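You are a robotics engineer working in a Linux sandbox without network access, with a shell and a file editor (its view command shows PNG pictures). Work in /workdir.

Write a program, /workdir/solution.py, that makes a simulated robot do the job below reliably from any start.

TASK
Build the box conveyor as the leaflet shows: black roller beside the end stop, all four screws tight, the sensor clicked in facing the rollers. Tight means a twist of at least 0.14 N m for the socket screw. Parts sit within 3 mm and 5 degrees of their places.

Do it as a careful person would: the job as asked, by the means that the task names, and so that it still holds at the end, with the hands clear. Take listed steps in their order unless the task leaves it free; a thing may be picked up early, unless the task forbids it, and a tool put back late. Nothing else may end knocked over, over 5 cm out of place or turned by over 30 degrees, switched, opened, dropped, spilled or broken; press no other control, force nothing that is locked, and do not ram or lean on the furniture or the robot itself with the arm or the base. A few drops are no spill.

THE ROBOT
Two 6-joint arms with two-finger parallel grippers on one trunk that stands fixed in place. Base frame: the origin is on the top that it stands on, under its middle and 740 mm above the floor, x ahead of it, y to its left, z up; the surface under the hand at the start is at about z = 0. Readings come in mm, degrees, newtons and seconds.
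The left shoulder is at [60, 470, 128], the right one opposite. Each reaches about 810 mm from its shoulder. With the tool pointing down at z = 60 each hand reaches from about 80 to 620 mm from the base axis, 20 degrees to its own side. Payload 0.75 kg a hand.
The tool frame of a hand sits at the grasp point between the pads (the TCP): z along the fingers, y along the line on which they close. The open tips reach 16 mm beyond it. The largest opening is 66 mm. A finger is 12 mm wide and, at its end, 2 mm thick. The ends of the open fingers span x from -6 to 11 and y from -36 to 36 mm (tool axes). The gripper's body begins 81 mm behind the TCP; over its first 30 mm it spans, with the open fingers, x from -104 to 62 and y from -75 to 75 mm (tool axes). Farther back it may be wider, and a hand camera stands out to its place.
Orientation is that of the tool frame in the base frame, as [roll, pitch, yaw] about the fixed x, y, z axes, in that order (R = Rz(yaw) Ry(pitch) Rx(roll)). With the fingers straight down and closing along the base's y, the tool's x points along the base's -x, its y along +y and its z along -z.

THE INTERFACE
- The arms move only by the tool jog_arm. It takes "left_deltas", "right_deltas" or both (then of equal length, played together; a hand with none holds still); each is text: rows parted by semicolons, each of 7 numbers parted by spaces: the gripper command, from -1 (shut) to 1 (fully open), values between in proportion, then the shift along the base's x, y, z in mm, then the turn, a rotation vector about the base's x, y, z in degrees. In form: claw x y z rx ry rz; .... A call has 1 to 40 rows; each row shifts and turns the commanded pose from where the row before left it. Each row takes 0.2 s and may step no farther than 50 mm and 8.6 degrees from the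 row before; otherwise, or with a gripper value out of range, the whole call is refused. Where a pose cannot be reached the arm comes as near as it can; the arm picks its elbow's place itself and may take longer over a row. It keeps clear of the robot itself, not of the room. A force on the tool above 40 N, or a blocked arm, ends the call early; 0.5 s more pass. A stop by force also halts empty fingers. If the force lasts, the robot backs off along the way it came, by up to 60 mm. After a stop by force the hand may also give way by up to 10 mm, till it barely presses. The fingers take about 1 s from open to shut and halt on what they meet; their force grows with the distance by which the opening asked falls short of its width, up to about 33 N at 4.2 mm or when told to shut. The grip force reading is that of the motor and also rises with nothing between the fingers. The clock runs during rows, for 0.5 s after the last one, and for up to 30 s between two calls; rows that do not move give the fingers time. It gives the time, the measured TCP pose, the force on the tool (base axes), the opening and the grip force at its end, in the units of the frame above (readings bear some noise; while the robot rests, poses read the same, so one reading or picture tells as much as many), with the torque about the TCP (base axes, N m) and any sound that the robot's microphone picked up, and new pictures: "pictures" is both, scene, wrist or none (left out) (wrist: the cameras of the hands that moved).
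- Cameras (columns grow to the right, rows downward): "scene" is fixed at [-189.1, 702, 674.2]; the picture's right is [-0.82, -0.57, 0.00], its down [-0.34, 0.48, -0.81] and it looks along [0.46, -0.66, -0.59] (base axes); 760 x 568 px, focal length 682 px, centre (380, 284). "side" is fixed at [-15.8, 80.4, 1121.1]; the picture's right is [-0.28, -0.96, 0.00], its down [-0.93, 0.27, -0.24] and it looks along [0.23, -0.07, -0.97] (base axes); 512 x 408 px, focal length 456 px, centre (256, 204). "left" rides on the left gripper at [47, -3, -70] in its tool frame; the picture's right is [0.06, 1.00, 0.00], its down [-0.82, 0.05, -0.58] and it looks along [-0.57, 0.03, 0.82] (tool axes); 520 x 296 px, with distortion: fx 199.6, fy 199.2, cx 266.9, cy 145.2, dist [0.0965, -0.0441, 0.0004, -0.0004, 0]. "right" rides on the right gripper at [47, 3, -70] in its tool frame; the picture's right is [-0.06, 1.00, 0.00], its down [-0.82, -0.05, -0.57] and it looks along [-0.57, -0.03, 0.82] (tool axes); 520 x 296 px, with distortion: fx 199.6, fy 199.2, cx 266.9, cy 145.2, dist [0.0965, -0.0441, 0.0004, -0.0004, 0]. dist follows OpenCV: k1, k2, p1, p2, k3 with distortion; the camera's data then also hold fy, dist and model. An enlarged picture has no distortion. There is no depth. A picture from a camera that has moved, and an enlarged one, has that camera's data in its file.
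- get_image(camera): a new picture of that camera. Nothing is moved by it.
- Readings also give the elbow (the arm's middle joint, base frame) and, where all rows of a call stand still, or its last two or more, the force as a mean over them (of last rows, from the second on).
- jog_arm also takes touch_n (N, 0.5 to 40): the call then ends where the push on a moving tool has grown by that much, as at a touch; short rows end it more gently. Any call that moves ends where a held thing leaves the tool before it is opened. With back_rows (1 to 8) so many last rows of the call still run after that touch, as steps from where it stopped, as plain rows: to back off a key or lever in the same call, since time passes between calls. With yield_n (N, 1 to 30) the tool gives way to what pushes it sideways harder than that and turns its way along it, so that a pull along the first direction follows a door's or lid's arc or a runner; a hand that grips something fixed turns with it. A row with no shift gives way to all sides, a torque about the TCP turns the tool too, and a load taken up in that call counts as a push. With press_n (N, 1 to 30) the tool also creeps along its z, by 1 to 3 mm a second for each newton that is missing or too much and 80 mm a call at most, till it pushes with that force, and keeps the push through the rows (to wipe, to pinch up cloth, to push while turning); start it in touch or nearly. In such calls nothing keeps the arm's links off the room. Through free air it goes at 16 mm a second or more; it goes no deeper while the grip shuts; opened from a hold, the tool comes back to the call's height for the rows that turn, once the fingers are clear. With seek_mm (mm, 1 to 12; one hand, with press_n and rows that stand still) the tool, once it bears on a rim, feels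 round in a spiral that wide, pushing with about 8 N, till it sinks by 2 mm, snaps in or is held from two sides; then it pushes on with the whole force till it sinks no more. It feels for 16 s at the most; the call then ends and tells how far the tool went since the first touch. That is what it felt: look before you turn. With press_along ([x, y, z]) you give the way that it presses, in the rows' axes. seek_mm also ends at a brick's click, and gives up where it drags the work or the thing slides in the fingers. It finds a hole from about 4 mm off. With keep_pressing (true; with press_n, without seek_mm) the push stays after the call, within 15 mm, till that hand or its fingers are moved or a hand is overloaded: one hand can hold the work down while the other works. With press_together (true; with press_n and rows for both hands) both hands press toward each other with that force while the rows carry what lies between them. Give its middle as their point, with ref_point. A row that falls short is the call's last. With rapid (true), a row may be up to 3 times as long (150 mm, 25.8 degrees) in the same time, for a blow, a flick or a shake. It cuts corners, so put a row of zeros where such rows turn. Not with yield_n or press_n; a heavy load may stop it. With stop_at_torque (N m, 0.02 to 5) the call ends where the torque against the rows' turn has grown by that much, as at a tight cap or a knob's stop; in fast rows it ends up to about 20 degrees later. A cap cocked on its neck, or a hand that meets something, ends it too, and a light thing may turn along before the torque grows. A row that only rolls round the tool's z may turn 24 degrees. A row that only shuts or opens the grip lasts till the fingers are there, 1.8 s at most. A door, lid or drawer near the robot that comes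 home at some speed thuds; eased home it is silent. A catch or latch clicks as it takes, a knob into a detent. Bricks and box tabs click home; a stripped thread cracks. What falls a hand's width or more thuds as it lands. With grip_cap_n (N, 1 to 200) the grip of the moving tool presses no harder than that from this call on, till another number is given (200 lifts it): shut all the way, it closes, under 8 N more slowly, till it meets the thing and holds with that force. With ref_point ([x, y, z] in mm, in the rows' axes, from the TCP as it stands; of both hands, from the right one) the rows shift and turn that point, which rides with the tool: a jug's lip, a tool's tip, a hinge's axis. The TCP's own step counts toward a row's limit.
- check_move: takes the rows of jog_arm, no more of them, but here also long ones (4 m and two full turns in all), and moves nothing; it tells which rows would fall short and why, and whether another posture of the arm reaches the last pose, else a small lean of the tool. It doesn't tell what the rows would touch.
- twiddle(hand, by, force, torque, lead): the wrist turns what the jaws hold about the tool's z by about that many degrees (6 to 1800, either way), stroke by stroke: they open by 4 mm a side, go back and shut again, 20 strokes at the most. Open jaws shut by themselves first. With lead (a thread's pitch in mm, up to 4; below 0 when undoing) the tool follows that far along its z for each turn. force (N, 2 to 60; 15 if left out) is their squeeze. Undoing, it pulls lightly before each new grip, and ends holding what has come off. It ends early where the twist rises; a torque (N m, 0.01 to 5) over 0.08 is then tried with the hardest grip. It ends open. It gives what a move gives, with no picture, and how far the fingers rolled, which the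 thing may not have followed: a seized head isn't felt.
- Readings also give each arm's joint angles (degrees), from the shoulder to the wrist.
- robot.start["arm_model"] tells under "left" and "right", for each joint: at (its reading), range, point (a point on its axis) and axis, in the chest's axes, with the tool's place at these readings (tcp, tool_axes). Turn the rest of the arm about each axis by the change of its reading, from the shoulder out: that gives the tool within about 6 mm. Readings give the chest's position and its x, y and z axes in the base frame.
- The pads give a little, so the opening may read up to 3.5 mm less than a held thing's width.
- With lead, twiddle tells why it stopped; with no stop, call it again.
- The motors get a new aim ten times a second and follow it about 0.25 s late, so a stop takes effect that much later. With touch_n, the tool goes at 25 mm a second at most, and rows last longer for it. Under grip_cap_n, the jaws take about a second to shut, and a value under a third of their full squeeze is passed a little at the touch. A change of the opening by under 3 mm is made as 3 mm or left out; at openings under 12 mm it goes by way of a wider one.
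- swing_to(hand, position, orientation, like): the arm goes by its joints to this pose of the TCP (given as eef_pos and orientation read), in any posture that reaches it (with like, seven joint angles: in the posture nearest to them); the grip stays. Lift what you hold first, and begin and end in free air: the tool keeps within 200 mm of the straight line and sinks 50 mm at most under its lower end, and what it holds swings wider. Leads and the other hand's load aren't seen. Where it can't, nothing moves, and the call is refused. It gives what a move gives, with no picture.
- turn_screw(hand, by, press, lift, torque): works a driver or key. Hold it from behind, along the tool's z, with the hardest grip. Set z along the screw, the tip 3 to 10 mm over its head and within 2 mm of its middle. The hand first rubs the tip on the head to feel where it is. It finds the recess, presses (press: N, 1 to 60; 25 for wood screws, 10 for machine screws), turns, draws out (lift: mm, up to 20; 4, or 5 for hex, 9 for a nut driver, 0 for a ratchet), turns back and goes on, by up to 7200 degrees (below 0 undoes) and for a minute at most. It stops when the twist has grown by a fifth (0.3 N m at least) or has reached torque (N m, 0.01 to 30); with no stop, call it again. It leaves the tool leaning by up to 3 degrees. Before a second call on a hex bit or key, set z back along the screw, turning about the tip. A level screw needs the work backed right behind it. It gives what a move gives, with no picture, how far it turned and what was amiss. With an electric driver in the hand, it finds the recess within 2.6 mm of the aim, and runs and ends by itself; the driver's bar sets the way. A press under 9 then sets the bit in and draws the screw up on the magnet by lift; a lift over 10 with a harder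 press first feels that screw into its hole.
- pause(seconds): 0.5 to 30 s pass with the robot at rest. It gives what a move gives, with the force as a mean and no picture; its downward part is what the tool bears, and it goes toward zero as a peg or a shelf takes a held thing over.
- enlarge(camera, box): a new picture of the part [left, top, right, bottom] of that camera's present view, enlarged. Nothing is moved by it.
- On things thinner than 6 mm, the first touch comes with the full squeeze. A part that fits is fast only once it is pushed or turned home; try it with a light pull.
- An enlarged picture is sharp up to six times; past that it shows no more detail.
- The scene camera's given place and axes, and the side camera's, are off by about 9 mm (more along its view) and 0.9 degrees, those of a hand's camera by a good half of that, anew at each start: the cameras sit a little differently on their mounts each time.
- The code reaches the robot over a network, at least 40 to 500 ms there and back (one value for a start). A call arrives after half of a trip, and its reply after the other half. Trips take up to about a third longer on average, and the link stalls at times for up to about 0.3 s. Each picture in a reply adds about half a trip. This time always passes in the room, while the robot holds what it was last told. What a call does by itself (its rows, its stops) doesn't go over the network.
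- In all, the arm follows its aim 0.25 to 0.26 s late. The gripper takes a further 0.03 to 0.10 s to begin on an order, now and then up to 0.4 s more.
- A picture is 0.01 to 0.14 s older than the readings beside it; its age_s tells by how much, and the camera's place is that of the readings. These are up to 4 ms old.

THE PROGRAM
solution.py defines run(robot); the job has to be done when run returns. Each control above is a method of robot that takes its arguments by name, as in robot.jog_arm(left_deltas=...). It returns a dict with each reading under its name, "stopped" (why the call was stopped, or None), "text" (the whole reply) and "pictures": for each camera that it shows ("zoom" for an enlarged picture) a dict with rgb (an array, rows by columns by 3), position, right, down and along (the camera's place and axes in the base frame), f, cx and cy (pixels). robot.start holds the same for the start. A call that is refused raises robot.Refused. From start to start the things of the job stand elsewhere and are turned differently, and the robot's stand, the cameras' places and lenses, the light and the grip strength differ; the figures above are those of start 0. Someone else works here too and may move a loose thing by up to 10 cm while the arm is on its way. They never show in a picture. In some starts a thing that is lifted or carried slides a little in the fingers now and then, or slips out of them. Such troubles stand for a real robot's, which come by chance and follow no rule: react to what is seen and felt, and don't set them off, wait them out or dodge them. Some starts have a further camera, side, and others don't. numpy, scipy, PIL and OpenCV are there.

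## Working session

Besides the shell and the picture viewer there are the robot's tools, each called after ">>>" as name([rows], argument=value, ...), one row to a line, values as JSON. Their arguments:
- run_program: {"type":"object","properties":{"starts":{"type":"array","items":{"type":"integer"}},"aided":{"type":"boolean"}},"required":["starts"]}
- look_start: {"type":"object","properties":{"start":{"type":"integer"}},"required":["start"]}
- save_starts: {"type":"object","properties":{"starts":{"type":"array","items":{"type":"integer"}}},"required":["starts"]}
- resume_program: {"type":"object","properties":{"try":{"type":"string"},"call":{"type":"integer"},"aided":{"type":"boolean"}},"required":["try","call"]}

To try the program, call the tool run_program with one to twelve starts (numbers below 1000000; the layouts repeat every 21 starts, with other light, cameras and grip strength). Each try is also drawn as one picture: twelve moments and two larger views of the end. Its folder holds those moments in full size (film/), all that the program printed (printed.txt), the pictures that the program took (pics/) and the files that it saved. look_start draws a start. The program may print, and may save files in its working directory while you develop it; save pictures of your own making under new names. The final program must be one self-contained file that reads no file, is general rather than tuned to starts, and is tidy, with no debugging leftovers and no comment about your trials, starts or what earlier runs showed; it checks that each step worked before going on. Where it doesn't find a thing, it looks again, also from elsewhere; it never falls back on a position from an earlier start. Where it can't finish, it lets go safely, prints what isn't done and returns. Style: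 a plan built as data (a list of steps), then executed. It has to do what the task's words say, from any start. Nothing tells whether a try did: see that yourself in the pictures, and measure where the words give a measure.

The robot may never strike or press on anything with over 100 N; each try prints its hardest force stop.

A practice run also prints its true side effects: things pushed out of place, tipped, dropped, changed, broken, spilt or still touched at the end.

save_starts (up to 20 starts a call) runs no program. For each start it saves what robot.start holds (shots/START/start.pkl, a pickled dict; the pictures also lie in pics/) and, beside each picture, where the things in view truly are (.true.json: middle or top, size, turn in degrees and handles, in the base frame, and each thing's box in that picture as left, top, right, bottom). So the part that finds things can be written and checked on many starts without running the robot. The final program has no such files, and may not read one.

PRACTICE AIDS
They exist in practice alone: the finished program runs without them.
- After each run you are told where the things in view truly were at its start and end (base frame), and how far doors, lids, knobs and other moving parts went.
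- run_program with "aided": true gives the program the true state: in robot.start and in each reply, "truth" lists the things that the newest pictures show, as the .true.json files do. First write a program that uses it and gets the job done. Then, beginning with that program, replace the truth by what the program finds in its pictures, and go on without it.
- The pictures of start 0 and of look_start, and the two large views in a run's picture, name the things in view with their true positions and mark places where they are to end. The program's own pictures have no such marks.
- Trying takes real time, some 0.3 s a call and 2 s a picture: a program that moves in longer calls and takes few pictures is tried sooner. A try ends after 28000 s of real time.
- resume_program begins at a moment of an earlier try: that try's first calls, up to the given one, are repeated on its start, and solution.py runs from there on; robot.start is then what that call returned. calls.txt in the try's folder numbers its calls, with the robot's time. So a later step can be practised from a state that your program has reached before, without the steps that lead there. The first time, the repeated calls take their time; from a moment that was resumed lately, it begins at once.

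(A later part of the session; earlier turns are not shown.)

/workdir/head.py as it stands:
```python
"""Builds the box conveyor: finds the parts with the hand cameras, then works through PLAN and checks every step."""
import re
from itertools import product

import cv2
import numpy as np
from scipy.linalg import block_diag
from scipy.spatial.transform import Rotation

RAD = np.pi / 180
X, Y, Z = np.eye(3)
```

View /workdir/runs/031_start31/film.png

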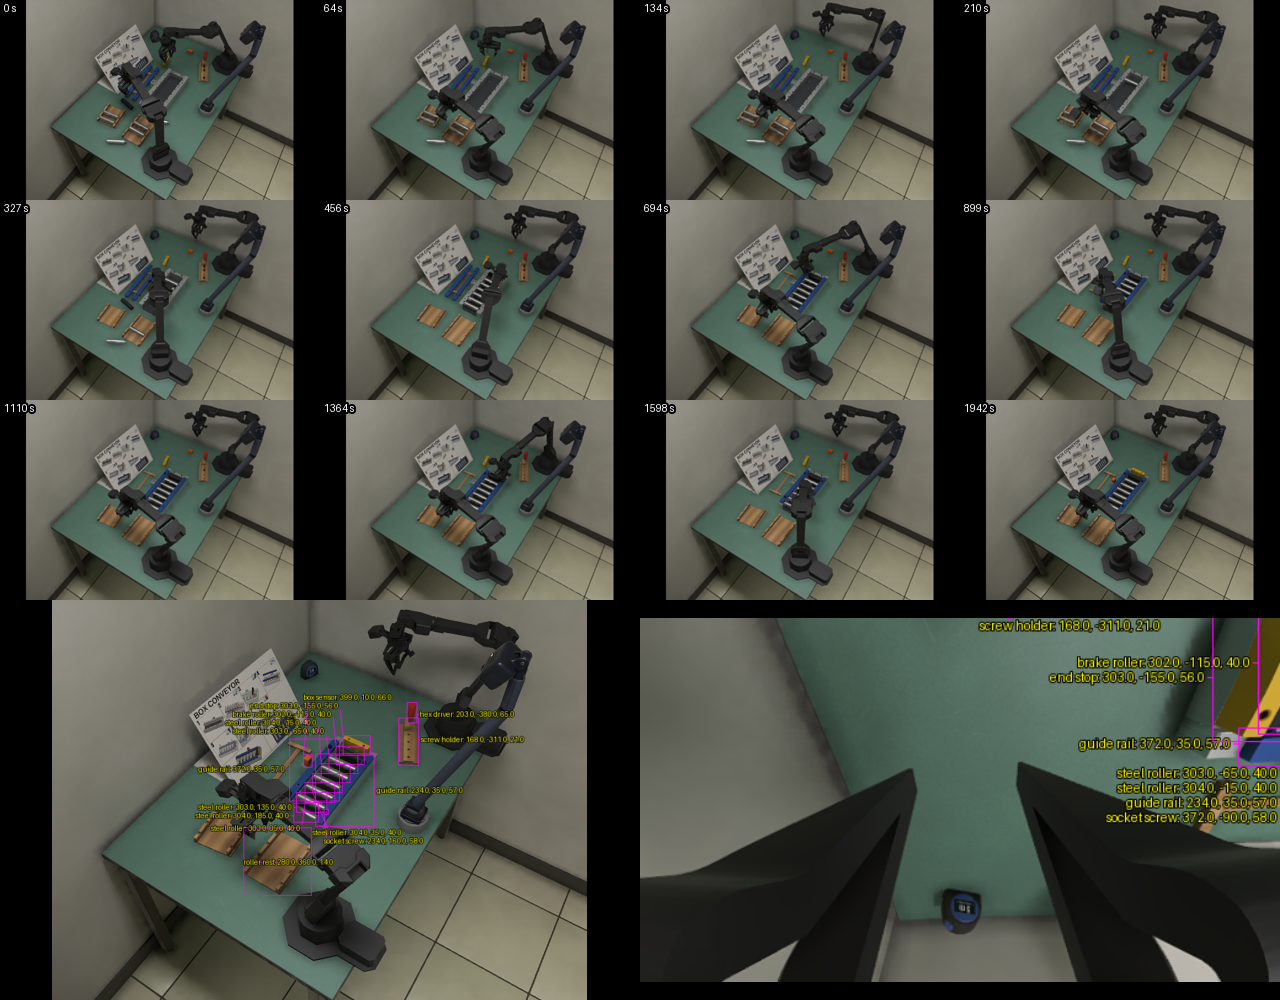

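```bash
cd /workdir && wc -l src/*.py head.py tail.py && cat mk.sh && cat tail.py && cat src/h_arm.py
```

```text
    84 src/a_geom.py
   127 src/b_shape.py
   216 src/c_view.py
    72 src/d_links.py
    89 src/e_belief.py
   175 src/f_parts.py
    98 src/g_eye.py
   182 src/h_arm.py
   295 src/i_world.py
   220 src/j_plan.py
   495 src/k_job.py
    13 head.py
     9 tail.py
  2075 total
#!/bin/bash
# mk.sh [RUN START STEP [STOP [extra.py]]] : resume from the saved state before STEP;  mk.sh - - - STOP
cd /workdir
R=""; if [ -n "$1" ] && [ "$1" != "-" ]; then R=$(ls /workdir/runs/$(printf '%03d' $1)_start$2/state$(printf '%02d' $3)_*.pkl | head -1); echo $R; fi
(cat head.py; for f in src/*.py; do cat $f; echo; echo; done; cat rec.py; sed "s#RESUMEPATH#$R#; s#STOPAT#${4:-99}#; s#SKIPLIST#$SKIP#" body.py; [ -n "$5" ] && cat $5) > solution.py; python3 -m py_compile solution.py
def run(robot):
    job = Job(robot)
    for k, step in enumerate(PLAN):
        if not job.do(step):
            for last in GIVING_UP:
                job.do(last)
            print("Not done:", ", ".join(left.name for left in PLAN[k:]))
            return
    print("The conveyor is built.")
# ---------------------------------------------------------------- moving an arm

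NO_MOVE = np.array([0.03, 0.04, 0.06, 0.1, 0.1, 0.12])
WIDEST = 66.0
STIFFNESS = np.array([2.7, 2.7, 2.7, 0.4, 0.4, 0.4])  # N m per degree


class Trouble(Exception):
    """A move or a check went wrong; the step is to be tried anew."""


class Drive:
    """Keeps track of the commanded pose, and learns by how much a command must lead each joint against friction and sag."""

    FRICTION, UNDER_LOAD, SAG = (0.16, 0.35, 0.3, 0.15, 0.27, 0.2), (0, 0.87, 0.3, 0, 0, 0), (0, -1.45, -0.6, 0, -0.8, 0)
    NEARBY, LOST = 0.17, spread(5, 5, 8, 1.0, 1.0, 0.6)

    def __init__(self, links, q):
        self.links, self.x = links, np.r_[self.FRICTION, self.UNDER_LOAD, self.SAG, np.zeros(6)]
        self.cover = spread(*np.repeat((0.06, 0.08, 0.2, self.NEARBY, 0), 6))
        self.restart(q)

    def restart(self, q):
        """The robot has set the commanded pose by itself, somewhere near these joint angles."""
        self.aim = self.links.chain(q + self.lead(q, np.zeros(6)))[1]
        self.cover[24:] = self.cover[:, 24:] = 0
        self.cover[24:, 24:] = self.LOST

    def terms(self, q, signs):
        levers = self.links.levers(*self.links.chain(q))[1]
        return np.hstack([np.diag(signs), np.diag(signs * np.abs(levers)), np.diag(levers), np.eye(6)])

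    def lead(self, q, signs):
        return self.terms(q, signs) @ self.x

    def travel(self, degrees):
        keep = np.r_[np.ones(18), np.full(6, 0.93 * np.exp(-degrees / 40)), np.ones(6)]
        self.x *= keep[:24]
        self.cover = self.cover * np.outer(keep, keep) + np.diag(1 - keep ** 2) * self.NEARBY ** 2

    def learn(self, q, signs):
        """Takes in where the joints have come to rest after moving freely in these directions."""
        frames, tool = self.links.chain(q)
        axes = self.links.levers(frames, tool)[0]
        J = np.vstack([np.cross(axes, tool[:3, 3] - frames[:, :3, 3]).T * RAD, tool[:3, :3].T @ axes.T])
        H = np.c_[self.terms(q, signs), -np.linalg.pinv(J, 1e-3)][signs != 0]
        miss = (self.links.joints(self.aim) - q - self.lead(q, signs))[signs != 0]
        self.cover[24:, 24:] += self.LOST * (np.abs(miss[:3]).max() > 1.0)
        gain = self.cover @ H.T @ np.linalg.inv(H @ self.cover @ H.T + np.diag(0.08 ** 2 + (miss / 4) ** 2))
        step, self.cover = gain @ miss, self.cover - gain @ H @ self.cover
        self.x, self.aim = self.x + step[:24], shift(*step[24:27]) @ self.aim @ turn(*step[27:])


class Arm:
    """One arm. Goals are true poses of the tool."""

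    def __init__(self, robot, side, belief, sounds):
        self.robot, self.side, self.sign, self.sounds = robot, side, 1 if side == "left" else -1, sounds
        self.links = Links(robot.start["arm_model"][side], np.array(robot.start["chest position"]))
        self.calibration = Calibration(self.links, belief)
        self.take(robot.start)
        self.eye = Eye(self.calibration, inv(self.reading) @ camera_pose(robot.start["pictures"][side]))
        self.drive, self.opening = Drive(self.links, self.q), WIDEST
        self.part = self.hold = self.taken = self.origin = self.spot = None
        self.misses = 0

    def take(self, reply):
        axes = Rotation.from_euler("xyz", reply[self.side + "_orientation"], degrees=True).as_matrix()
        self.reading = pose(reply[self.side + "_eef_pos"], axes)
        self.q, self.gap = self.links.joints(self.reading), reply[self.side + "_finger_gap"]
        return reply

    def listen(self, reply):
        self.sounds += re.findall("[a-z]+", str(reply.get("heard", "")))
        return reply

    @property
    def tool(self):
        return self.calibration.true(self.reading)

    def joints_for(self, goal):
        return self.links.joints(self.calibration.reading_for(goal))

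    def picture(self, box=(0, 0, 520, 296)):
        return self.listen(self.robot.enlarge(camera=self.side, box=[int(v) for v in box]))["pictures"]["zoom"]

    def rows(self, steps):
        claw = 2 * self.opening / WIDEST - 1
        return {self.side + "_deltas": ";".join(" ".join(f"{v:.4f}" for v in (claw, *step)) for step in steps)}

    def jog(self, steps):
        return self.take(self.listen(self.robot.jog_arm(**self.rows(steps), pictures="none")))

    def check(self, joints):
        """Asks the robot about a path that folds the arm close to its own base."""
        if max(q[2] for q in joints) > 132:
            path = [q for a, b in zip([self.q] + joints, joints) for q in np.linspace(a, b, 5)[1:]]
            poses = [self.drive.aim, *self.links.tools(np.array(path))]
            answer = self.robot.check_move(**self.rows([gap_to(a, b) for a, b in zip(poses, poses[1:])]))["text"]
            if any(float(mm) > 3 for mm in re.findall(r"short by ([\d.]+) mm", answer)):
                raise Trouble(f"the {self.side} hand cannot get there")

    def play(self, steps, aim):
        reply, self.drive.aim = self.jog(steps), aim
        if reply["stopped"] or "out of reach" in reply["text"]:
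            self.drive.restart(self.q)
            raise Trouble(f"the {self.side} arm was stopped: {reply['stopped'] or 'out of reach'}")
        return reply

    def command(self, path, pace):
        """Plays commanded joint angles, cut into rows of at most pace mm."""
        rows = [self.links.joints(self.drive.aim)]
        for q in path:
            way = gap_to(*self.links.tools(np.array([rows[-1], q])))
            turning = max(np.linalg.norm(way[3:]), np.abs(q - rows[-1]).max())
            rows += list(np.linspace(rows[-1], q, 1 + int(np.ceil(max(np.linalg.norm(way[:3]) / pace, turning / 6.5, 1))))[1:])
        poses = [self.drive.aim]
        for T in self.links.tools(np.array(rows[1:])):
            way = gap_to(poses[-1], T)
            count = int(max(np.linalg.norm(way[:3]) / 48, np.linalg.norm(way[3:]) / 8.3)) + 1
            poses += [moved(poses[-1], way * k / count) for k in range(1, count + 1)]
        for first in range(0, len(poses) - 1, 40):
            reply = self.play([gap_to(a, b) for a, b in zip(poses[first:], poses[first + 1:first + 41])], poses[:first + 41][-1])
        return reply

    def follow(self, joints, pace=28.0, free=True):
        """Moves the joints through waypoints; a tool that is not free pushes by what it falls short."""
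        drive, before, path = self.drive, self.q, []
        drive.travel(np.abs(joints[-1] - before).max())
        lead = self.links.joints(drive.aim) - before
        for q in joints:
            signs = np.sign(q - before) * (np.abs(q - before) > NO_MOVE)
            q = np.where(signs != 0, q, before)
            low, high = drive.lead(q, -np.ones(6)), drive.lead(q, np.ones(6))
            new = np.where(signs > 0, high, np.where(signs < 0, low, np.clip(lead, low, high)))
            if np.abs(new - lead).max() > 0.5:
                path.append(before + lead + 0.8 * (new - lead))
            path.append(q + new)
            before, lead = q, new
        reply = self.command(path, pace)
        if free and signs.any():
            drive.learn(self.q, signs)
        return reply

    def slide(self, goal, pace=14.0, free=True):
        """Moves the tool in a straight line."""
        start = self.tool
        way = gap_to(start, goal)
        count = int(np.linalg.norm(way[:3]) / pace) + 1
        return self.follow([self.joints_for(moved(start, way * k / count)) for k in range(1, count + 1)], free=free)

    def settle(self, goal, tolerance=0.6, tries=5):
        """Corrects the tool's pose till it is near enough, and tells how far off it stays."""
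        for left in range(tries, -1, -1):
            miss = gap_to(self.tool, goal)
            off = max(np.linalg.norm(miss[:3]), np.linalg.norm(miss[3:]))
            if off < tolerance or not left:
                return off
            self.slide(goal)

    def relax(self):
        """Takes the command back to where the joints push neither way."""
        self.command([self.q + self.drive.lead(self.q, np.zeros(6))], 28.0)

    def push(self, q, force):
        """Leads each joint from these angles by just so much that the blocked tool pushes straight down, with about that force."""
        torques = self.links.levers(*self.links.chain(q))[1] * force / 2
        self.command([q + self.drive.lead(q, np.sign(torques) * (np.abs(torques) > 0.1)) + torques / STIFFNESS], 4.0)

    def roll(self, degrees):
        """Turns the tool about its own axis, and tells the twist that it then exerts."""
        count = int(abs(degrees) / 20) + 1
        reply = self.play([np.r_[0, 0, 0, self.drive.aim[:3, 2] * degrees / count]] * count, self.drive.aim @ turn(z=degrees))
        return -self.reading[:3, 2] @ reply[self.side + "_wrist_torque"]

    def open(self, opening):
        self.opening = float(np.clip(opening, 0, WIDEST))
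        self.jog(np.zeros((1, 6)))

    def load(self):
        """The pose of the part in the hand."""
        return self.tool @ inv(self.hold.T)
```

```bash
cd /workdir && cat src/j_plan.py
```

```text
# ---------------------------------------------------------------- grasps and routes

BACK_OFF = 45.0
TABLE = Shape().box((-500, 1000), (-1000, 1000), (-50, -1.5)).solids


def down(yaw, pitch=0.0):
    """The tool pointing down; a positive pitch lifts the side of its camera."""
    return turn(z=yaw) @ turn(y=180 + pitch)


class Hold:
    """A way to hold a part: the tool's pose in the part's axes, the width gripped, and the opening on the way there."""

    def __init__(self, T, width, opening, cost):
        self.T, self.width, self.opening, self.cost = T, width, opening, cost


def allow(kind, T, depth, width, cost=0.0):
    """Adds holds that bring a point of the pads, so far from the fingers' ends, to the origin of T."""
    for spare, tight in ((15, 0.0), (8, 2.0)):
        kind.holds.append(Hold(T @ shift(-2.0, 0, depth - 16), width, width + spare, cost + tight))


def list_holds():
    pitches = (-36, -24, -12, 0, 12, 24, 36)
    for kind in ROLLERS:
        kind.turns = [turn(x=roll) @ turn(z=yaw) for roll in range(0, 360, 10) for yaw in (0, 180)]
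        for x, pitch in product((-26, -16, -6, 8, 22), pitches):
            hold = shift(x) @ down(0, pitch)
            unseen = apply(inv(hold), (-62, 0, 0))[0] - 42
            allow(kind, hold, 7, 2 * kind.radius, (x / 22) ** 2 + np.clip(unseen, 0, 4))
    for kind in (RAIL, END_STOP):
        kind.turns = [np.eye(4), turn(z=180)]
        kind.skews = [turn(x=roll) @ T for roll in (-17, -10, 10, 17) for T in kind.turns]
    for x, z, pitch in product((0, -8, 8, -18, 18, -30, 30), (-2, 0, 2), pitches):
        allow(RAIL, shift(x, 0, z + 5.5 * abs(np.sin(pitch * RAD))) @ down(0, pitch), 0, 26, (x / 5) ** 2 + z + 2)
    for x, z, pitch in product((0, -12, 12, -28, 28), (6, 10), pitches):
        allow(END_STOP, shift(x, 0, z) @ down(0, pitch), 6, 20, (x / 8) ** 2 + z / 4)
    for yaw, pitch in product((0, 180), range(-180, 180, 10)):
        for z in (0, 6, 12):
            allow(SENSOR, shift(z=z) @ down(yaw + 90, pitch), 6, 24, 3.0 * (10 < pitch < 50))
        allow(SENSOR, shift(0, -1.5, 10) @ down(yaw, pitch), 6, 23, 15)
    SCREW.turns = [turn(z=yaw) for yaw in range(0, 360, 10)]
    for depth, pitch in product((3, 5), (-110, -95, -81, -65, -48, -40, -32, -20, 0, 20, 32, 40, 48, 65, 81, 95, 110)):
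        allow(SCREW, shift(z=10) @ down(0, pitch), depth, 13, (5 - depth) / 2 + (pitch > 0) * 2)
    for kind in (SCREW, *ROLLERS):
        kind.skews = [T @ shift(y=y) for y in (-5, 5) for T in kind.turns]
    for lean, yaw, depth in product((81, 90), (0, 180), (2.5, 4)):
        allow(SCREW, turn(x=-lean) @ down(yaw), depth, 27.5, 3)


def strain(arm, tools):
    """How near the joints come to their limits at these poses; infinite beyond them, except a little at the elbow."""
    q = arm.links.joints(tools) - arm.calibration.offsets()
    margin = np.minimum(q - JOINT_RANGES[:, 0], JOINT_RANGES[:, 1] - q)
    cost = 3 * (np.clip(1 - margin / 18, 0, 1) ** 2).sum(-1) + 25 * (margin[..., 2] < 0)
    return np.where((margin + (0, 0, 7, 0, 0, 0)).min(-1) < 0, np.inf, cost)


def room_for(arm, tools, opening, solids, extra=np.zeros((0, 4)), far=20.0):
    """How far the hand (with extra balls) and the forearm stay from the solids at each of these poses."""
    if len(tools) > 1000:
        return np.hstack([room_for(arm, half, opening, solids, extra, far) for half in np.array_split(tools, 2)])
    balls = np.vstack([hand_balls(opening), extra])
    centres = balls[:, :3] @ np.swapaxes(tools[:, :3, :3], 1, 2) + tools[:, None, :3, 3]
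    elbows, wrists = arm.links.elbows(arm.links.joints(tools)), tools[:, :3, 3] - arm.links.hand * tools[:, :3, 2]
    forearm = np.stack([elbows + share * (wrists - elbows) for share in (0, 0.3, 0.6, 0.8)], 1)
    radii, fingers = balls[:, 3] + 3 * (balls[:, 3] > 0), balls[:, 3] == 0
    groups = ((centres[:, fingers], 0.0), (centres[:, ~fingers], radii[~fingers]), (forearm, 40.0))
    return np.min([clearances(points, radius, solids, far).min(1) for points, radius in groups], 0)


def leaning(tools):
    """A cost for how far the tool leans, and for how far its fingers stand at different heights."""
    tilt, slant = np.degrees(np.arccos(np.clip(-tools[..., 2, 2], -1, 1))), np.degrees(np.arcsin(np.abs(tools[..., 2, 1]).clip(0, 1)))
    return np.where((tilt < 53) & (slant < 32), (tilt / 30) ** 2 + (slant / 12) ** 2, np.inf)


def rate(arm, kind, holds, T, solids, given=0.0, most=900, picking=False):
    """For each hold of a part at T: the cost (added to the given one) of its best turn, and that turn."""
    turns = np.array(kind.turns + kind.skews * picking)
    tools = (T @ turns)[None] @ np.array([hold.T for hold in holds])[:, None]
    cost = leaning(tools) + np.reshape(given, (-1, 1))
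    cost[:, len(kind.turns):] += 6
    chosen = np.nonzero(np.isfinite(cost))
    ways = np.array([tools[chosen], tools[chosen] @ shift(z=-BACK_OFF / 2), tools[chosen] @ shift(z=-BACK_OFF),
                     raised(tools[chosen], BACK_OFF / 2), raised(tools[chosen], BACK_OFF)])
    estimate = cost[chosen] + strain(arm, ways[::2]).max(0)
    best = np.argsort(estimate)[:min(most, np.isfinite(estimate).sum())]
    openings, final = np.array([holds[h].opening for h in chosen[0][best]]), np.full(cost.shape, np.inf)
    for opening in set(openings):
        each = best[openings == opening]
        poses = ways[:, each].reshape(-1, 4, 4)
        room = room_for(arm, poses, opening, solids, far=8.0).reshape(5, -1).min(0)
        room = np.minimum(room, 2 * room_for(arm, ways[0, each], opening, TABLE))
        final[chosen[0][each], chosen[1][each]] = np.where(room > 0.8, estimate[each] + 14 / np.clip(room, 0.8, 8) - 1.75, np.inf)
    return final.min(1), turns[final.argmin(1)]


class Move:
    """A pick: which arm takes which thing how, and where it lays it down if it cannot bring it to its goal."""

    def __init__(self, cost=np.inf, arm=None, thing=None, hold=None, turn=None, spot=None):
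        self.cost, self.arm, self.thing, self.hold, self.turn, self.spot = cost, arm, thing, hold, turn, spot

    def tool(self):
        return self.thing.T @ self.turn @ self.hold.T


class Planner:
    def __init__(self, world, arms):
        self.world, self.arms, self.chance = world, arms, np.random.default_rng(1)
        self.failures = dict.fromkeys(arms, 0)

    def burden(self, thing):
        """A cost for each hold of a thing: high if other parts lean on it, and mixed up if the fingers have missed it before."""
        lifted = np.array([apply(raised(thing.T, dz), thing.kind.spine) for dz in (12, 24)])
        others = [s for other in self.world.things if other is not thing and other.kind in PARTS for s in other.solids()]
        leant_on = clearances(lifted, 0.4 * thing.kind.radius, others).min(initial=1) < 0
        return 25.0 * leant_on + int(thing.misses) * self.chance.uniform(1, 9, len(thing.kind.holds))

    def finals(self, kind, goal, solids):
        """For each arm, the cost of each hold at the goal; one that would merely set the part upright counts as a long detour."""
        base = np.array([hold.cost for hold in kind.holds])
        detour = base + 50 + 3 * leaning(goal @ np.array([hold.T for hold in kind.holds]))
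        return {arm: np.minimum(rate(arm, kind, kind.holds, goal, solids, base + 4 * self.failures[arm])[0], detour) for arm in self.arms}

    def first_move(self, things, goal, aside, most=900):
        """The best way to bring one of these things to the goal, or to a spot from which it can get there."""
        kind, best, sources = things[0].kind, Move(), []
        base, finals = np.array([hold.cost for hold in kind.holds]), self.finals(kind, goal, self.world.solids(things))
        for thing, arm in product(things, self.arms):
            costs, turns = rate(arm, kind, kind.holds, thing.T, self.world.solids([thing]), base + self.burden(thing), most, True)
            sources.append((costs, arm, thing, turns))
            total = costs + np.where(finals[arm] - base < 50, finals[arm] - base, np.inf)
            if total.min() < best.cost and not aside:
                best = Move(total.min(), arm, thing, kind.holds[total.argmin()], turns[total.argmin()])
        costs, arm, thing, turns = min(sources, key=lambda source: source[0].min())
        if best.cost > costs.min() + 18 and np.isfinite(costs.min()):
            cost, h, spot = self.relay(arm, kind, kind.holds, costs, finals, self.world.solids([thing]))
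            if cost + 12 < best.cost:
                best = Move(cost, arm, thing, kind.holds[h], turns[h], spot)
        return self.first_move(things, goal, aside, 30000) if best.arm is None and most < 30000 else best

    def free_spots(self, kind, solids):
        """Some poses in which a part would lie on the bare table, each with the room around it."""
        bare, count = self.world.bare, int(3000 + kind.length ** 2 / 5)
        green = cv2.erode((closed(bare.values.astype(np.float32), 2) > 0.6).astype(np.uint8), disc((kind.radius + 8) / bare.cell))
        turned = np.array([turn(z=yaw) @ rest for yaw in range(0, 360, 3) for rest in kind.rests[:1 if kind is SCREW else 3]])
        spots = self.chance.choice(turned, count)
        spots[:, :2, 3] = self.chance.uniform((90, -430), (480, 430), (count, 2))
        spines = kind.spine @ np.swapaxes(spots[:, :3, :3], 1, 2) + spots[:, None, :3, 3]
        column, row = np.moveaxis(np.clip(bare.cells(spines), 0, np.array(green.shape[::-1]) - 1), -1, 0)
        on_top = green[row, column].all(1)
        room = clearances(spines[on_top], kind.radius, solids, 40.0).min(1)
        return zip(spots[on_top][room > 14], room[room > 14])

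    def relay(self, arm, kind, holds, costs, finals, solids):
        """The best free spot at which this arm can lay a part down so that an arm can take it on to its goal."""
        best, tried = (np.inf, 0, None), 0
        for spot, room in self.free_spots(kind, solids):
            first = rate(arm, kind, holds, spot, solids, costs, 10)[0] + (40 - room) / 8
            if first.min() < best[0]:
                second = min(rate(other, kind, kind.holds, spot, solids, finals[other], 10)[0].min() for other in self.arms)
                best, tried = min(best, (first.min() + min(second, 100), first.argmin(), spot), key=lambda b: b[0]), tried + 1
            if tried > (400 if best[0] > 50 else 150):
                break
        return best

    def rake(self, thing, count=24000):
        """The best arm, pose of its shut fingers behind or on a thing (in the thing's axes), and shift by which to sweep it."""
        kind, solids, options = thing.kind, self.world.solids([thing]), []
        spine = apply(thing.T, kind.spine)
        point = spine[-1] if kind is SCREW else spine.mean(0)
        high = [solid for solid in solids if solid[1][:, 2].max() > point[2]]
        angle, length, behind, *angles = self.chance.uniform((0, 15, 0, 0, 145, -30), (360, 35, 85, 360, 215, 30), (count, 6)).T
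        way, tools = np.c_[np.cos(angle * RAD), np.sin(angle * RAD), 0 * angle], np.tile(np.eye(4), (count, 1, 1))
        tools[:, :3, :3] = Rotation.from_euler("ZYX", np.transpose(angles), degrees=True).as_matrix()
        tools[:, :3, 3] = point + np.outer(np.cos(behind * RAD), kind.radius * Z) - (kind.radius + 4) * np.sin(behind * RAD)[:, None] * way
        tools = tools @ shift(-2.4, 0, -16)
        ends = tools.copy()
        ends[:, :3, 3] += length[:, None] * way
        free = np.array([clearances(spine + (k * length[:, None] * way)[:, None], kind.radius, high).min(1) for k in (0.5, 1.3)])
        merit = behind / 3 + free[1] / 2 + length / 4 + 5 * np.abs((tools[:, :3, 0] * way).sum(1)) - leaning(tools) / 2
        for arm in self.arms:
            cost, room = np.where(free.min(0) > -2, -merit, np.inf), np.full(count, 12.0)
            for poses in (tools, ends, raised(tools, BACK_OFF), raised(ends, BACK_OFF)):
                left = np.flatnonzero(np.isfinite(cost) & (room > 1))
                cost[left] += strain(arm, poses[left]) / 4
                left = left[np.isfinite(cost[left])]
                room[left] = np.minimum(room[left], room_for(arm, poses[left], 0.0, high, far=12.0))
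            cost = np.where(room > 1, cost + 20 / np.maximum(room, 1), np.inf)
            for k in np.argsort(cost)[:min(8, np.isfinite(cost).sum())]:
                sweep = ends[k] @ inv(tools[k])
                holds = min(rate(each, kind, kind.holds, sweep @ thing.T, solids)[0].min() for each in self.arms)
                options.append((cost[k] + min(holds, 45) / 2, arm, inv(thing.T) @ tools[k], sweep))
        if not options:
            raise Trouble(f"no hand can get at the {kind.name}")
        return min(options, key=lambda option: option[0])[1:]

    def route(self, arm, goal):
        """Joint angles of the lowest path to the goal that keeps the arm and its load clear."""
        start, solids, options = arm.tool, self.world.solids() + TABLE, []
        limits = JOINT_RANGES.T + arm.calibration.offsets()
        load = np.c_[apply(inv(arm.hold.T), arm.part.spine), np.full(len(arm.part.spine), arm.part.radius)] if arm.part else np.zeros((0, 4))
        for height, share in product((0, 120, 165, 215, 270), (0, 0.5, 1)):
            ups = [arm.links.drawn_in(raised(T, max(height - T[2, 3], 0)), 0) if height > T[2, 3] else T for T in (start, goal)]
            q = arm.links.joints(np.array([start, ups[0]] + [arm.links.drawn_in(T, share) for T in ups if share] + [ups[1], goal]))
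            q[1:-1] = np.clip(q[1:-1], np.minimum(limits[0], q[[0, -1]].min(0)), np.maximum(limits[1], q[[0, -1]].max(0)))
            tools = arm.links.tools(np.vstack([np.linspace(a, b, 2 + int(np.abs(b - a).max() / 2.5)) for a, b in zip(q, q[1:])]))
            room = room_for(arm, tools, arm.gap, solids, load, 30.0)
            need = np.minimum(*(room[k] + 0.3 * np.linalg.norm(tools[:, :3, 3] - tools[k, :3, 3], axis=1) for k in (0, -1))).clip(None, 22)
            options.append(((room - need).min(), arm.links.tools(q)))
            if options[-1][0] > -1:
                break
        return [arm.joints_for(T) for T in max(options, key=lambda option: option[0])[1][1:]]


list_holds()
```

```bash
cd /workdir && cat src/d_links.py
```

```text
# ---------------------------------------------------------------- the links of an arm

JOINT_AXES = np.array([Z, Y, Y, Z, Y, Z])
JOINT_RANGES = np.array([(-165, 165), (-60, 77), (36, 139), (-125, 125), (14, 120), (-168, 168)], float)


class Links:
    """Kinematics in these joints: swing, lean from upright, elbow bend, forearm roll, wrist bend, tool roll."""

    def __init__(self, model, chest):
        points = np.array(model["point"], float) + chest
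        self.shoulder = points[1]
        self.upper, self.fore = np.linalg.norm(points[3] - points[1]), np.linalg.norm(points[5] - points[3])
        self.hand = np.linalg.norm(model["tcp"] + chest - points[5])

    def chain(self, q):
        """The pose of every joint (it turns about its axis in JOINT_AXES), and of the tool."""
        offsets = [self.shoulder, 0, self.upper * Z, self.fore * Z, 0, 0]
        T, frames = np.eye(4), []
        for offset, axis, angle in zip(offsets, JOINT_AXES, q):
            T = T @ pose(offset, rot(axis * angle))
            frames.append(T)
        return np.array(frames), T @ shift(z=self.hand)

    def levers(self, frames, tool):
        """The axes of the joints, and the lever of a weight at the tool about each of them, in half metres."""
        axes = np.einsum("jab,jb->ja", frames[:, :3, :3], JOINT_AXES)
        return axes, (np.cross(tool[:3, 3] - frames[:, :3, 3], -Z) * axes).sum(1) / 500

    def elbows(self, q):
        return self.shoulder + self.upper * Rotation.from_euler("ZY", q[:, :2], degrees=True).apply(Z)

    def tools(self, q):
        """The tool's poses for many sets of joint angles."""
        forearm = Rotation.from_euler("ZY", np.c_[q[:, 0], q[:, 1] + q[:, 2]], degrees=True)
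        T = np.tile(np.eye(4), (len(q), 1, 1))
        T[:, :3, :3] = (forearm * Rotation.from_euler("ZYZ", q[:, 3:], degrees=True)).as_matrix()
        T[:, :3, 3] = self.elbows(q) + self.fore * forearm.apply(Z) + self.hand * T[:, :3, 2]
        return T

    def joints(self, T):
        """Joint angles for one tool pose or many; the elbow is straight where a pose is too far."""
        x, y, z = np.moveaxis(T[..., :3, 3] - self.hand * T[..., :3, 2] - self.shoulder, -1, 0)
        swing, span = np.arctan2(y, x), np.sqrt(x * x + y * y + z * z)
        bend = np.arccos(np.clip((span ** 2 - self.upper ** 2 - self.fore ** 2) / (2 * self.upper * self.fore), -1, 1))
        lean = np.arctan2(np.hypot(x, y), z) - np.arctan2(self.fore * np.sin(bend), self.upper + self.fore * np.cos(bend))
        c, s, cp, sp = np.cos(swing), np.sin(swing), np.cos(lean + bend), np.sin(lean + bend)
        forearm = np.stack([np.stack(row, -1) for row in ((c * cp, s * cp, -sp), (-s, c, 0 * c), (c * sp, s * sp, cp))], -2)
        W = forearm @ T[..., :3, :3]
        wrist = [np.arctan2(W[..., 1, 2], W[..., 0, 2]), np.arccos(np.clip(W[..., 2, 2], -1, 1)), np.arctan2(W[..., 2, 1], -W[..., 2, 0])]
        return np.degrees(np.stack([swing, lean, bend] + wrist, -1))

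    def drawn_in(self, T, share):
        """The pose at the same height, within reach, and by that share nearer to an easy distance from the shoulder."""
        wrist = T[:3, 3] - self.hand * T[:3, 2] - self.shoulder
        out = np.hypot(*wrist[:2])
        wanted = min(out + share * (330 - out), np.sqrt(max(575 ** 2 - wrist[2] ** 2, 200 ** 2)))
        return shift(*wrist[:2] * (wanted / out - 1)) @ T


def hand_balls(gap):
    """Balls (centre and radius, tool axes) that stand for the gripper; on the fingers they are mere points."""
    balls = [(x, 0, z, r) for x, z, r in ((50, -78, 12), (50, -96, 17), (28, -94, 18), (-45, -108, 27), (-75, -110, 28),
                                          (-100, -114, 30), (0, -135, 42), (0, -175, 41), (0, -215, 40))]
    balls += [(-8, y, -96, 25) for y in (-42, -21, 0, 21, 42)]
    for side in (1, -1):
        balls += [(x, side * (gap / 2 + y), z, 0) for x in (-27, -13, 1, 15, 29) for y in (3.5, 25) for z in (-46, -62, -78)]
        balls += [(-5, side * (gap / 2 + 26), -95, 19)]
        for up in (0, 2.5, 5, 8, 12, 16, 21, 26, 32, 39, 47):
            balls += [(x, side * (gap / 2 + y), 16 - up, 0) for x in np.linspace(-3.2 - 0.285 * up, 8 + 0.225 * up, 3)
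                      for y in (0.065 * up, 2 + 0.36 * up)]
    return np.array(balls, float)
```

```bash
cd /workdir && sed -n 1,260p src/k_job.py
```

```text
# ---------------------------------------------------------------- the job

# Places for looking, given for the left hand: x, y, z, yaw and pitch.
SURVEY = [(330, 130, 235, 0, 0), (370, 130, 215, 70, -10), (350, 130, 215, -80, 10), (200, 130, 215, -80, 0), (220, 130, 215, 0, 20),
          (200, 150, 215, 80, 0), (300, 400, 215, 80, 0), (300, 400, 215, 0, 20), (300, 400, 215, -80, 0), (390, 400, 215, 0, 0)]
PARKING = (300, 410, 225, 0, 0)
FINGER_BOX, PIXELS_PER_MM = (150, 70, 400, 200), 3.5
IN_HAND_COVER = spread(3, 0.5, 2, 1.0, 4, 1.0)
SLIP_COVER = spread(4, 0.6, 4, 1.5, 9, 1.5)
PADS = np.array(list(product((-2, 2, 6), [0], (4, 8, 12, 15))), float)
TIGHT, HEAD = 0.14, 11.7  # the twist asked of a screw, and the opening that the fingers read on its head


def station(arm, x, y, z, yaw, pitch):
    return shift(x, arm.sign * y, z) @ down(arm.sign * yaw, pitch)


class Job:
    def __init__(self, robot):
        self.robot, self.sounds, belief = robot, [], Belief()
        self.arms = [Arm(robot, side, belief, self.sounds) for side in ("left", "right")]
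        self.world = World(belief, self.arms)
        self.planner = Planner(self.world, self.arms)
        self.last_seen, self.lost = np.array([300.0, 0.0, 0.0]), False

    # ---- moving and looking

    def travel(self, arm, goal, *beyond):
        """Takes a hand to a goal, if it can also go on from there through the poses beyond."""
        for other in self.arms:
            if other is not arm:
                self.park(other)
        route = self.planner.route(arm, goal)
        arm.check(route + [arm.joints_for(T) for T in beyond])
        arm.follow(route)

    def park(self, arm):
        goal = station(arm, *PARKING)
        if np.linalg.norm(gap_to(arm.tool, goal)[:3]) > 40:
            arm.follow(self.planner.route(arm, goal))

    def pictures(self, arm, *focus):
        """A wide view, and a close one of each set of points."""
        views = [arm.eye.view(arm.picture(), arm.gap)]
        for points in focus:
            pixels = np.clip(views[0].project(points), 0, views[0].size)
            half = np.maximum(np.ptp(pixels, axis=0) / 2 + 14, (52, 36))
            middle = np.clip((pixels.min(0) + pixels.max(0)) / 2 + (5, -2), half, views[0].size - half)
            if half[0] < 170 and half[1] < 140:
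                f = PIXELS_PER_MM * np.linalg.norm(np.mean(points, 0) - views[0].T[:3, 3])
                views.append(arm.eye.view(shrunk(arm.picture(np.r_[middle - half, middle + half]), f), arm.gap))
        return views

    def survey(self):
        """Calibrates both hands on the frame and finds all things."""
        world, views = self.world, []
        for arm in self.arms:
            arm.open(WIDEST)
            pictures = []
            for place in SURVEY:
                self.travel(arm, station(arm, *place))
                pictures += [arm.picture()] if pictures else [arm.picture(FINGER_BOX), arm.picture()]
            arm.eye.tune(pictures[:5], arm.gap)
            own = [arm.eye.view(picture, arm.gap) for picture in pictures[1:]]
            if not any(world.find_frame([own[k] for k in order]) for order in ((2, 0, 4), (4, 3, 0), (3, 2, 1))):
                raise Trouble("the frame is not in sight")
            for k in (4, 3, 0, 1, 5, 7, 8, 9, 6):
                world.observe([own[k]], world.frame)
            views += own
        world.find_room([view.eye.correct(view) for view in views])
        world.find_all(views)
        for kind in PARTS:
            if world.missing(kind):
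                self.hunt(kind)

    def hunt(self, kind):
        """Looks for missing parts from other places, first from near where something was last seen."""
        world, views, self.lost = self.world, [], False
        for arm in sorted(self.arms, key=lambda a: -a.sign * self.last_seen[1]):
            arm.open(WIDEST)
            goals = [moved(station(arm, *place), self.planner.chance.uniform(-1, 1, 6) * (20, 20, 0, 0, 0, 8)) for place in SURVEY]
            for goal in sorted(goals, key=lambda T: np.linalg.norm(T[:2, 3] - self.last_seen[:2])):
                self.travel(arm, goal)
                views += self.pictures(arm)
                world.tie(views[-1])
                if len(views) > 1:
                    world.search(views, kind, 0.77 if len(views) < 6 else 0.72, FLOORS[:1 if len(views) % 4 else 3])
                if not world.missing(kind):
                    return
        world.search(views, kind, 0.64, FLOORS)
        if kind in (SENSOR, END_STOP) and world.missing(kind):
            for _, T in sorted(world.leads(views, kind, FLOORS), key=lambda lead: -lead[0])[:1]:
                world.add(kind, T)

    def look_at(self, arm, thing):
        """Pictures of a thing from where the hand is; they also renew the frame's pose if they show it."""
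        views, frame = self.pictures(arm, np.vstack([corners for _, corners in thing.solids()])), self.world.frame
        if sighted(views[0], apply(raised(frame.T, WALL_TOP), frame.kind.spine), []).mean() > 0.3:
            self.world.observe(views[:1], frame)
        return views

    def approach(self, thing):
        """Brings a hand to where it has a good view of a thing, from another side each time; gives that arm."""
        solids, blockers, options = self.world.solids(), self.world.blockers([thing]), []
        for arm, yaw, pitch in product(self.arms, range(-180, 180, 15), (-25, 0, 25)):
            T = shift(*thing.T[:3, 3]) @ down(yaw, pitch) @ shift(z=-65 - thing.kind.radius)
            eye = (T @ arm.eye.mount)[:3, 3]
            covered = hidden(eye, apply(thing.T, thing.kind.spine), blockers).mean() + (thing.kind is SENSOR and not faces(thing.T, eye))
            cost = strain(arm, T) + 100 / max(room_for(arm, T[None], WIDEST, solids)[0], 0.1) + 20 * covered
            options.append((cost + abs(pitch - 25 * (thing.kind is SENSOR)) / 8 + self.planner.chance.uniform(0, 8), arm, T))
        _, arm, T = min(options, key=lambda option: option[0])
        arm.open(WIDEST)
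        self.travel(arm, T)
        return arm

    def sight(self, arm, thing):
        """Measures a loose thing from close by; if it is not there, looks for it round about."""
        world, views = self.world, self.look_at(arm, thing)
        if not world.confirm(views, thing):
            world.refuted.append(thing.T[:3, 3])
            world.remove(thing)
            world.search(views, thing.kind, 0.74, FLOORS)
            self.last_seen, self.lost = thing.T[:3, 3], True
            raise Trouble(f"the {thing.kind.name} is not where it was")

    def loaded(self):
        """The arm that holds a part, if any."""
        return next((arm for arm in self.arms if arm.part), None)

    def goal_of(self, kind):
        """Where the next part of a kind belongs."""
        return self.world.frame.T @ next(step.seat for step in PLAN if step.kind is kind and step not in self.world.seated)

    def check_grip(self, arm):
        """Notices when the part has left the fingers."""
        if arm.part and not -5.5 < arm.gap - arm.hold.width < 4:
            name, self.last_seen, self.lost, arm.part = arm.part.name, arm.tool[:3, 3], True, None
            raise Trouble(f"the {name} is not in the fingers")

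    def measure(self, arm, *focus):
        """Measures where the frame is and how the part sits in the fingers, allowing for a slip; tells whether it made the part out."""
        self.check_grip(arm)
        kind, to_part, taken = arm.part, adjoint(arm.hold.T @ shift(z=12)), arm.tool @ inv(arm.taken)
        views, blockers = self.pictures(arm, *focus), self.world.blockers()
        fit = kept = refine(kind, views, taken, to_part @ IN_HAND_COVER @ to_part.T, blockers, arm.load())
        if fit.share < (0.6 if kind in ROLLERS else 0.72):
            slips = [taken @ twist(to_part @ (x, 0, z, 0, pitch, 0)) for x, z, pitch in product((0, -8, 8), (0, 5, -7), (0, -15, 15))]
            fits = [refine(kind, views, T, to_part @ SLIP_COVER @ to_part.T, blockers) for T in slips]
            pinched = [f for f in fits if f.good and clearances(apply(arm.tool, PADS)[None], 0.0, kind.shape.placed(f.T)).min() < 0]
            fit = max([kept] + pinched, key=lambda f: f.score + 0.08 * kept.count * (f is kept))
        CUR['hand'] = '%.2f/%d' % (fit.share, fit.count)
        if fit.good:
            sight = unit(fit.T[:3, 3] - views[0].T[:3, 3])
            doubt = 0.5 * (kind.length < 60) * sight @ (taken[:3, 3] - fit.T[:3, 3])  # the size of a small part says little of its distance
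            arm.hold = Hold(inv(shift(*doubt * sight) @ fit.T) @ arm.tool, arm.hold.width, arm.hold.opening, 0.0)
            arm.taken = arm.taken if fit is kept else arm.hold.T
        self.world.observe(views, self.world.frame, blockers=kind.shape.placed(arm.load()))
        return fit.good

    # ---- picking and laying down

    def pick(self, move):
        """Takes a thing up, unless it turns out to lie elsewhere than was planned for."""
        arm, thing = move.arm, move.thing
        planned = move.tool()
        thing.misses += 0.5
        arm.open(move.hold.opening)
        self.travel(arm, planned @ shift(z=-BACK_OFF), planned, raised(planned, BACK_OFF))
        for distance in (BACK_OFF / 2, 8):
            self.sight(arm, thing)
            change = gap_to(planned, move.tool())
            if np.linalg.norm(change[:3]) > 7 or np.linalg.norm(change[3:]) > 9:
                return
            arm.slide(move.tool() @ shift(z=-distance))
        thing.misses += 0.5
        if arm.settle(move.tool() @ shift(z=-8), 1.2, 3) < 4:
            arm.slide(move.tool())
            if arm.settle(move.tool(), 1.2, 1) < 7:
                arm.open(0)
        if not -5.5 < arm.gap - move.hold.width < 4:
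            arm.open(move.hold.opening)
            arm.slide(arm.tool @ shift(z=-BACK_OFF))
            raise Trouble(f"the fingers missed the {thing.kind.name}")
        slip = untwist(inv(move.tool()) @ arm.tool) * (1, 0, 1, 0, 1, 0)
        arm.part, arm.hold = thing.kind, Hold(move.hold.T @ twist(slip), move.hold.width, move.hold.opening, 0.0)
        arm.taken, arm.origin, arm.spot, arm.misses = arm.hold.T, arm.load(), move.spot, 0
        self.world.remove(thing)
        arm.slide(raised(arm.tool, BACK_OFF), pace=10)
        self.check_grip(arm)

    def rake(self, thing):
        """Sweeps a small thing a little way with the shut fingers, to where it is easier to get hold of."""
        arm, hold, sweep = self.planner.rake(thing)
        start = thing.T @ hold
        arm.open(0)
        self.travel(arm, raised(start, BACK_OFF), start, sweep @ start)
        arm.settle(raised(start, 15), 1.0, 4)
        arm.slide(raised(start, -6), pace=4, free=False)
        arm.slide(raised(sweep @ start, -6), pace=4, free=False)
        arm.slide(raised(sweep @ start, BACK_OFF))
        self.world.put(thing, shift(*sweep[:3, 3] / 2) @ thing.T)
        thing.misses = 1
        self.sight(self.approach(thing), thing)

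    def fetch(self, things, aside=False):
        """Takes up one of the things; one that offers no good hold is looked at closely, and then swept into the open."""
        move = self.planner.first_move(things, self.goal_of(things[0].kind), aside)
        thing = move.thing or min(things, key=lambda each: each.misses)
        stubborn = thing.misses >= (2 if move.arm else 1) and self.world.lies_loose(thing)
        if move.arm and not stubborn and (thing.confirmed or thing.kind is not SENSOR):
            return self.pick(move)
        self.sight(self.approach(thing), thing)
        if stubborn:
            return self.rake(thing)
        thing.misses += move.arm is None

    def let_go(self, arm):
        """Opens the fingers and backs off; gives the thing that was held."""
        thing = self.world.add(arm.part, arm.load())
        arm.part = None
        arm.open(arm.hold.opening)
        arm.slide(arm.tool @ shift(z=-BACK_OFF / 2))
        arm.slide(arm.tool @ shift(z=-BACK_OFF / 2))
        return thing

    def landing(self, arm, T):
        """How the held part is best turned to come down at T, or None if it cannot."""
        costs, turns = rate(arm, arm.part, [arm.hold], T, self.world.solids())
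        return turns[0] if np.isfinite(costs[0]) else None

    def lay_down(self, arm):
        """Lays the part on a free spot of the table from which it can be taken to its seat, or else back where it was."""
        kind, solids = arm.part, self.world.solids()
        self.measure(arm, apply(arm.load(), kind.spine))
        if arm.spot is None or self.landing(arm, arm.spot) is None:
            finals = self.planner.finals(kind, self.goal_of(kind), solids)
            arm.spot = self.planner.relay(arm, kind, [arm.hold], np.zeros(1), finals, solids)[2]
        spot = arm.origin
        if arm.spot is not None:
            spot = arm.spot @ self.landing(arm, arm.spot)
            spot = raised(spot, -kind.lowest(spot))
        self.travel(arm, raised(spot, BACK_OFF) @ arm.hold.T)
        self.measure(arm, apply(arm.load(), kind.spine))
        arm.slide(raised(spot, 8) @ arm.hold.T)
        arm.slide(raised(spot, -3) @ arm.hold.T, pace=4, free=False)
        self.sight(arm, self.let_go(arm))

    # ---- fitting parts

    def accept(self, arm, thing, step):
        """Looks whether a thing is home in the seat of a step, and if so counts it to the frame."""
        home = self.world.is_home(self.look_at(arm, thing), thing, step.seat)
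        if home:
            self.world.build_in(thing, step)
        return home

    def insert(self, arm, step, turned):
        """Brings the held part into its seat; tells whether it is there when the hand has let go."""
        kind, world = arm.part, self.world
```

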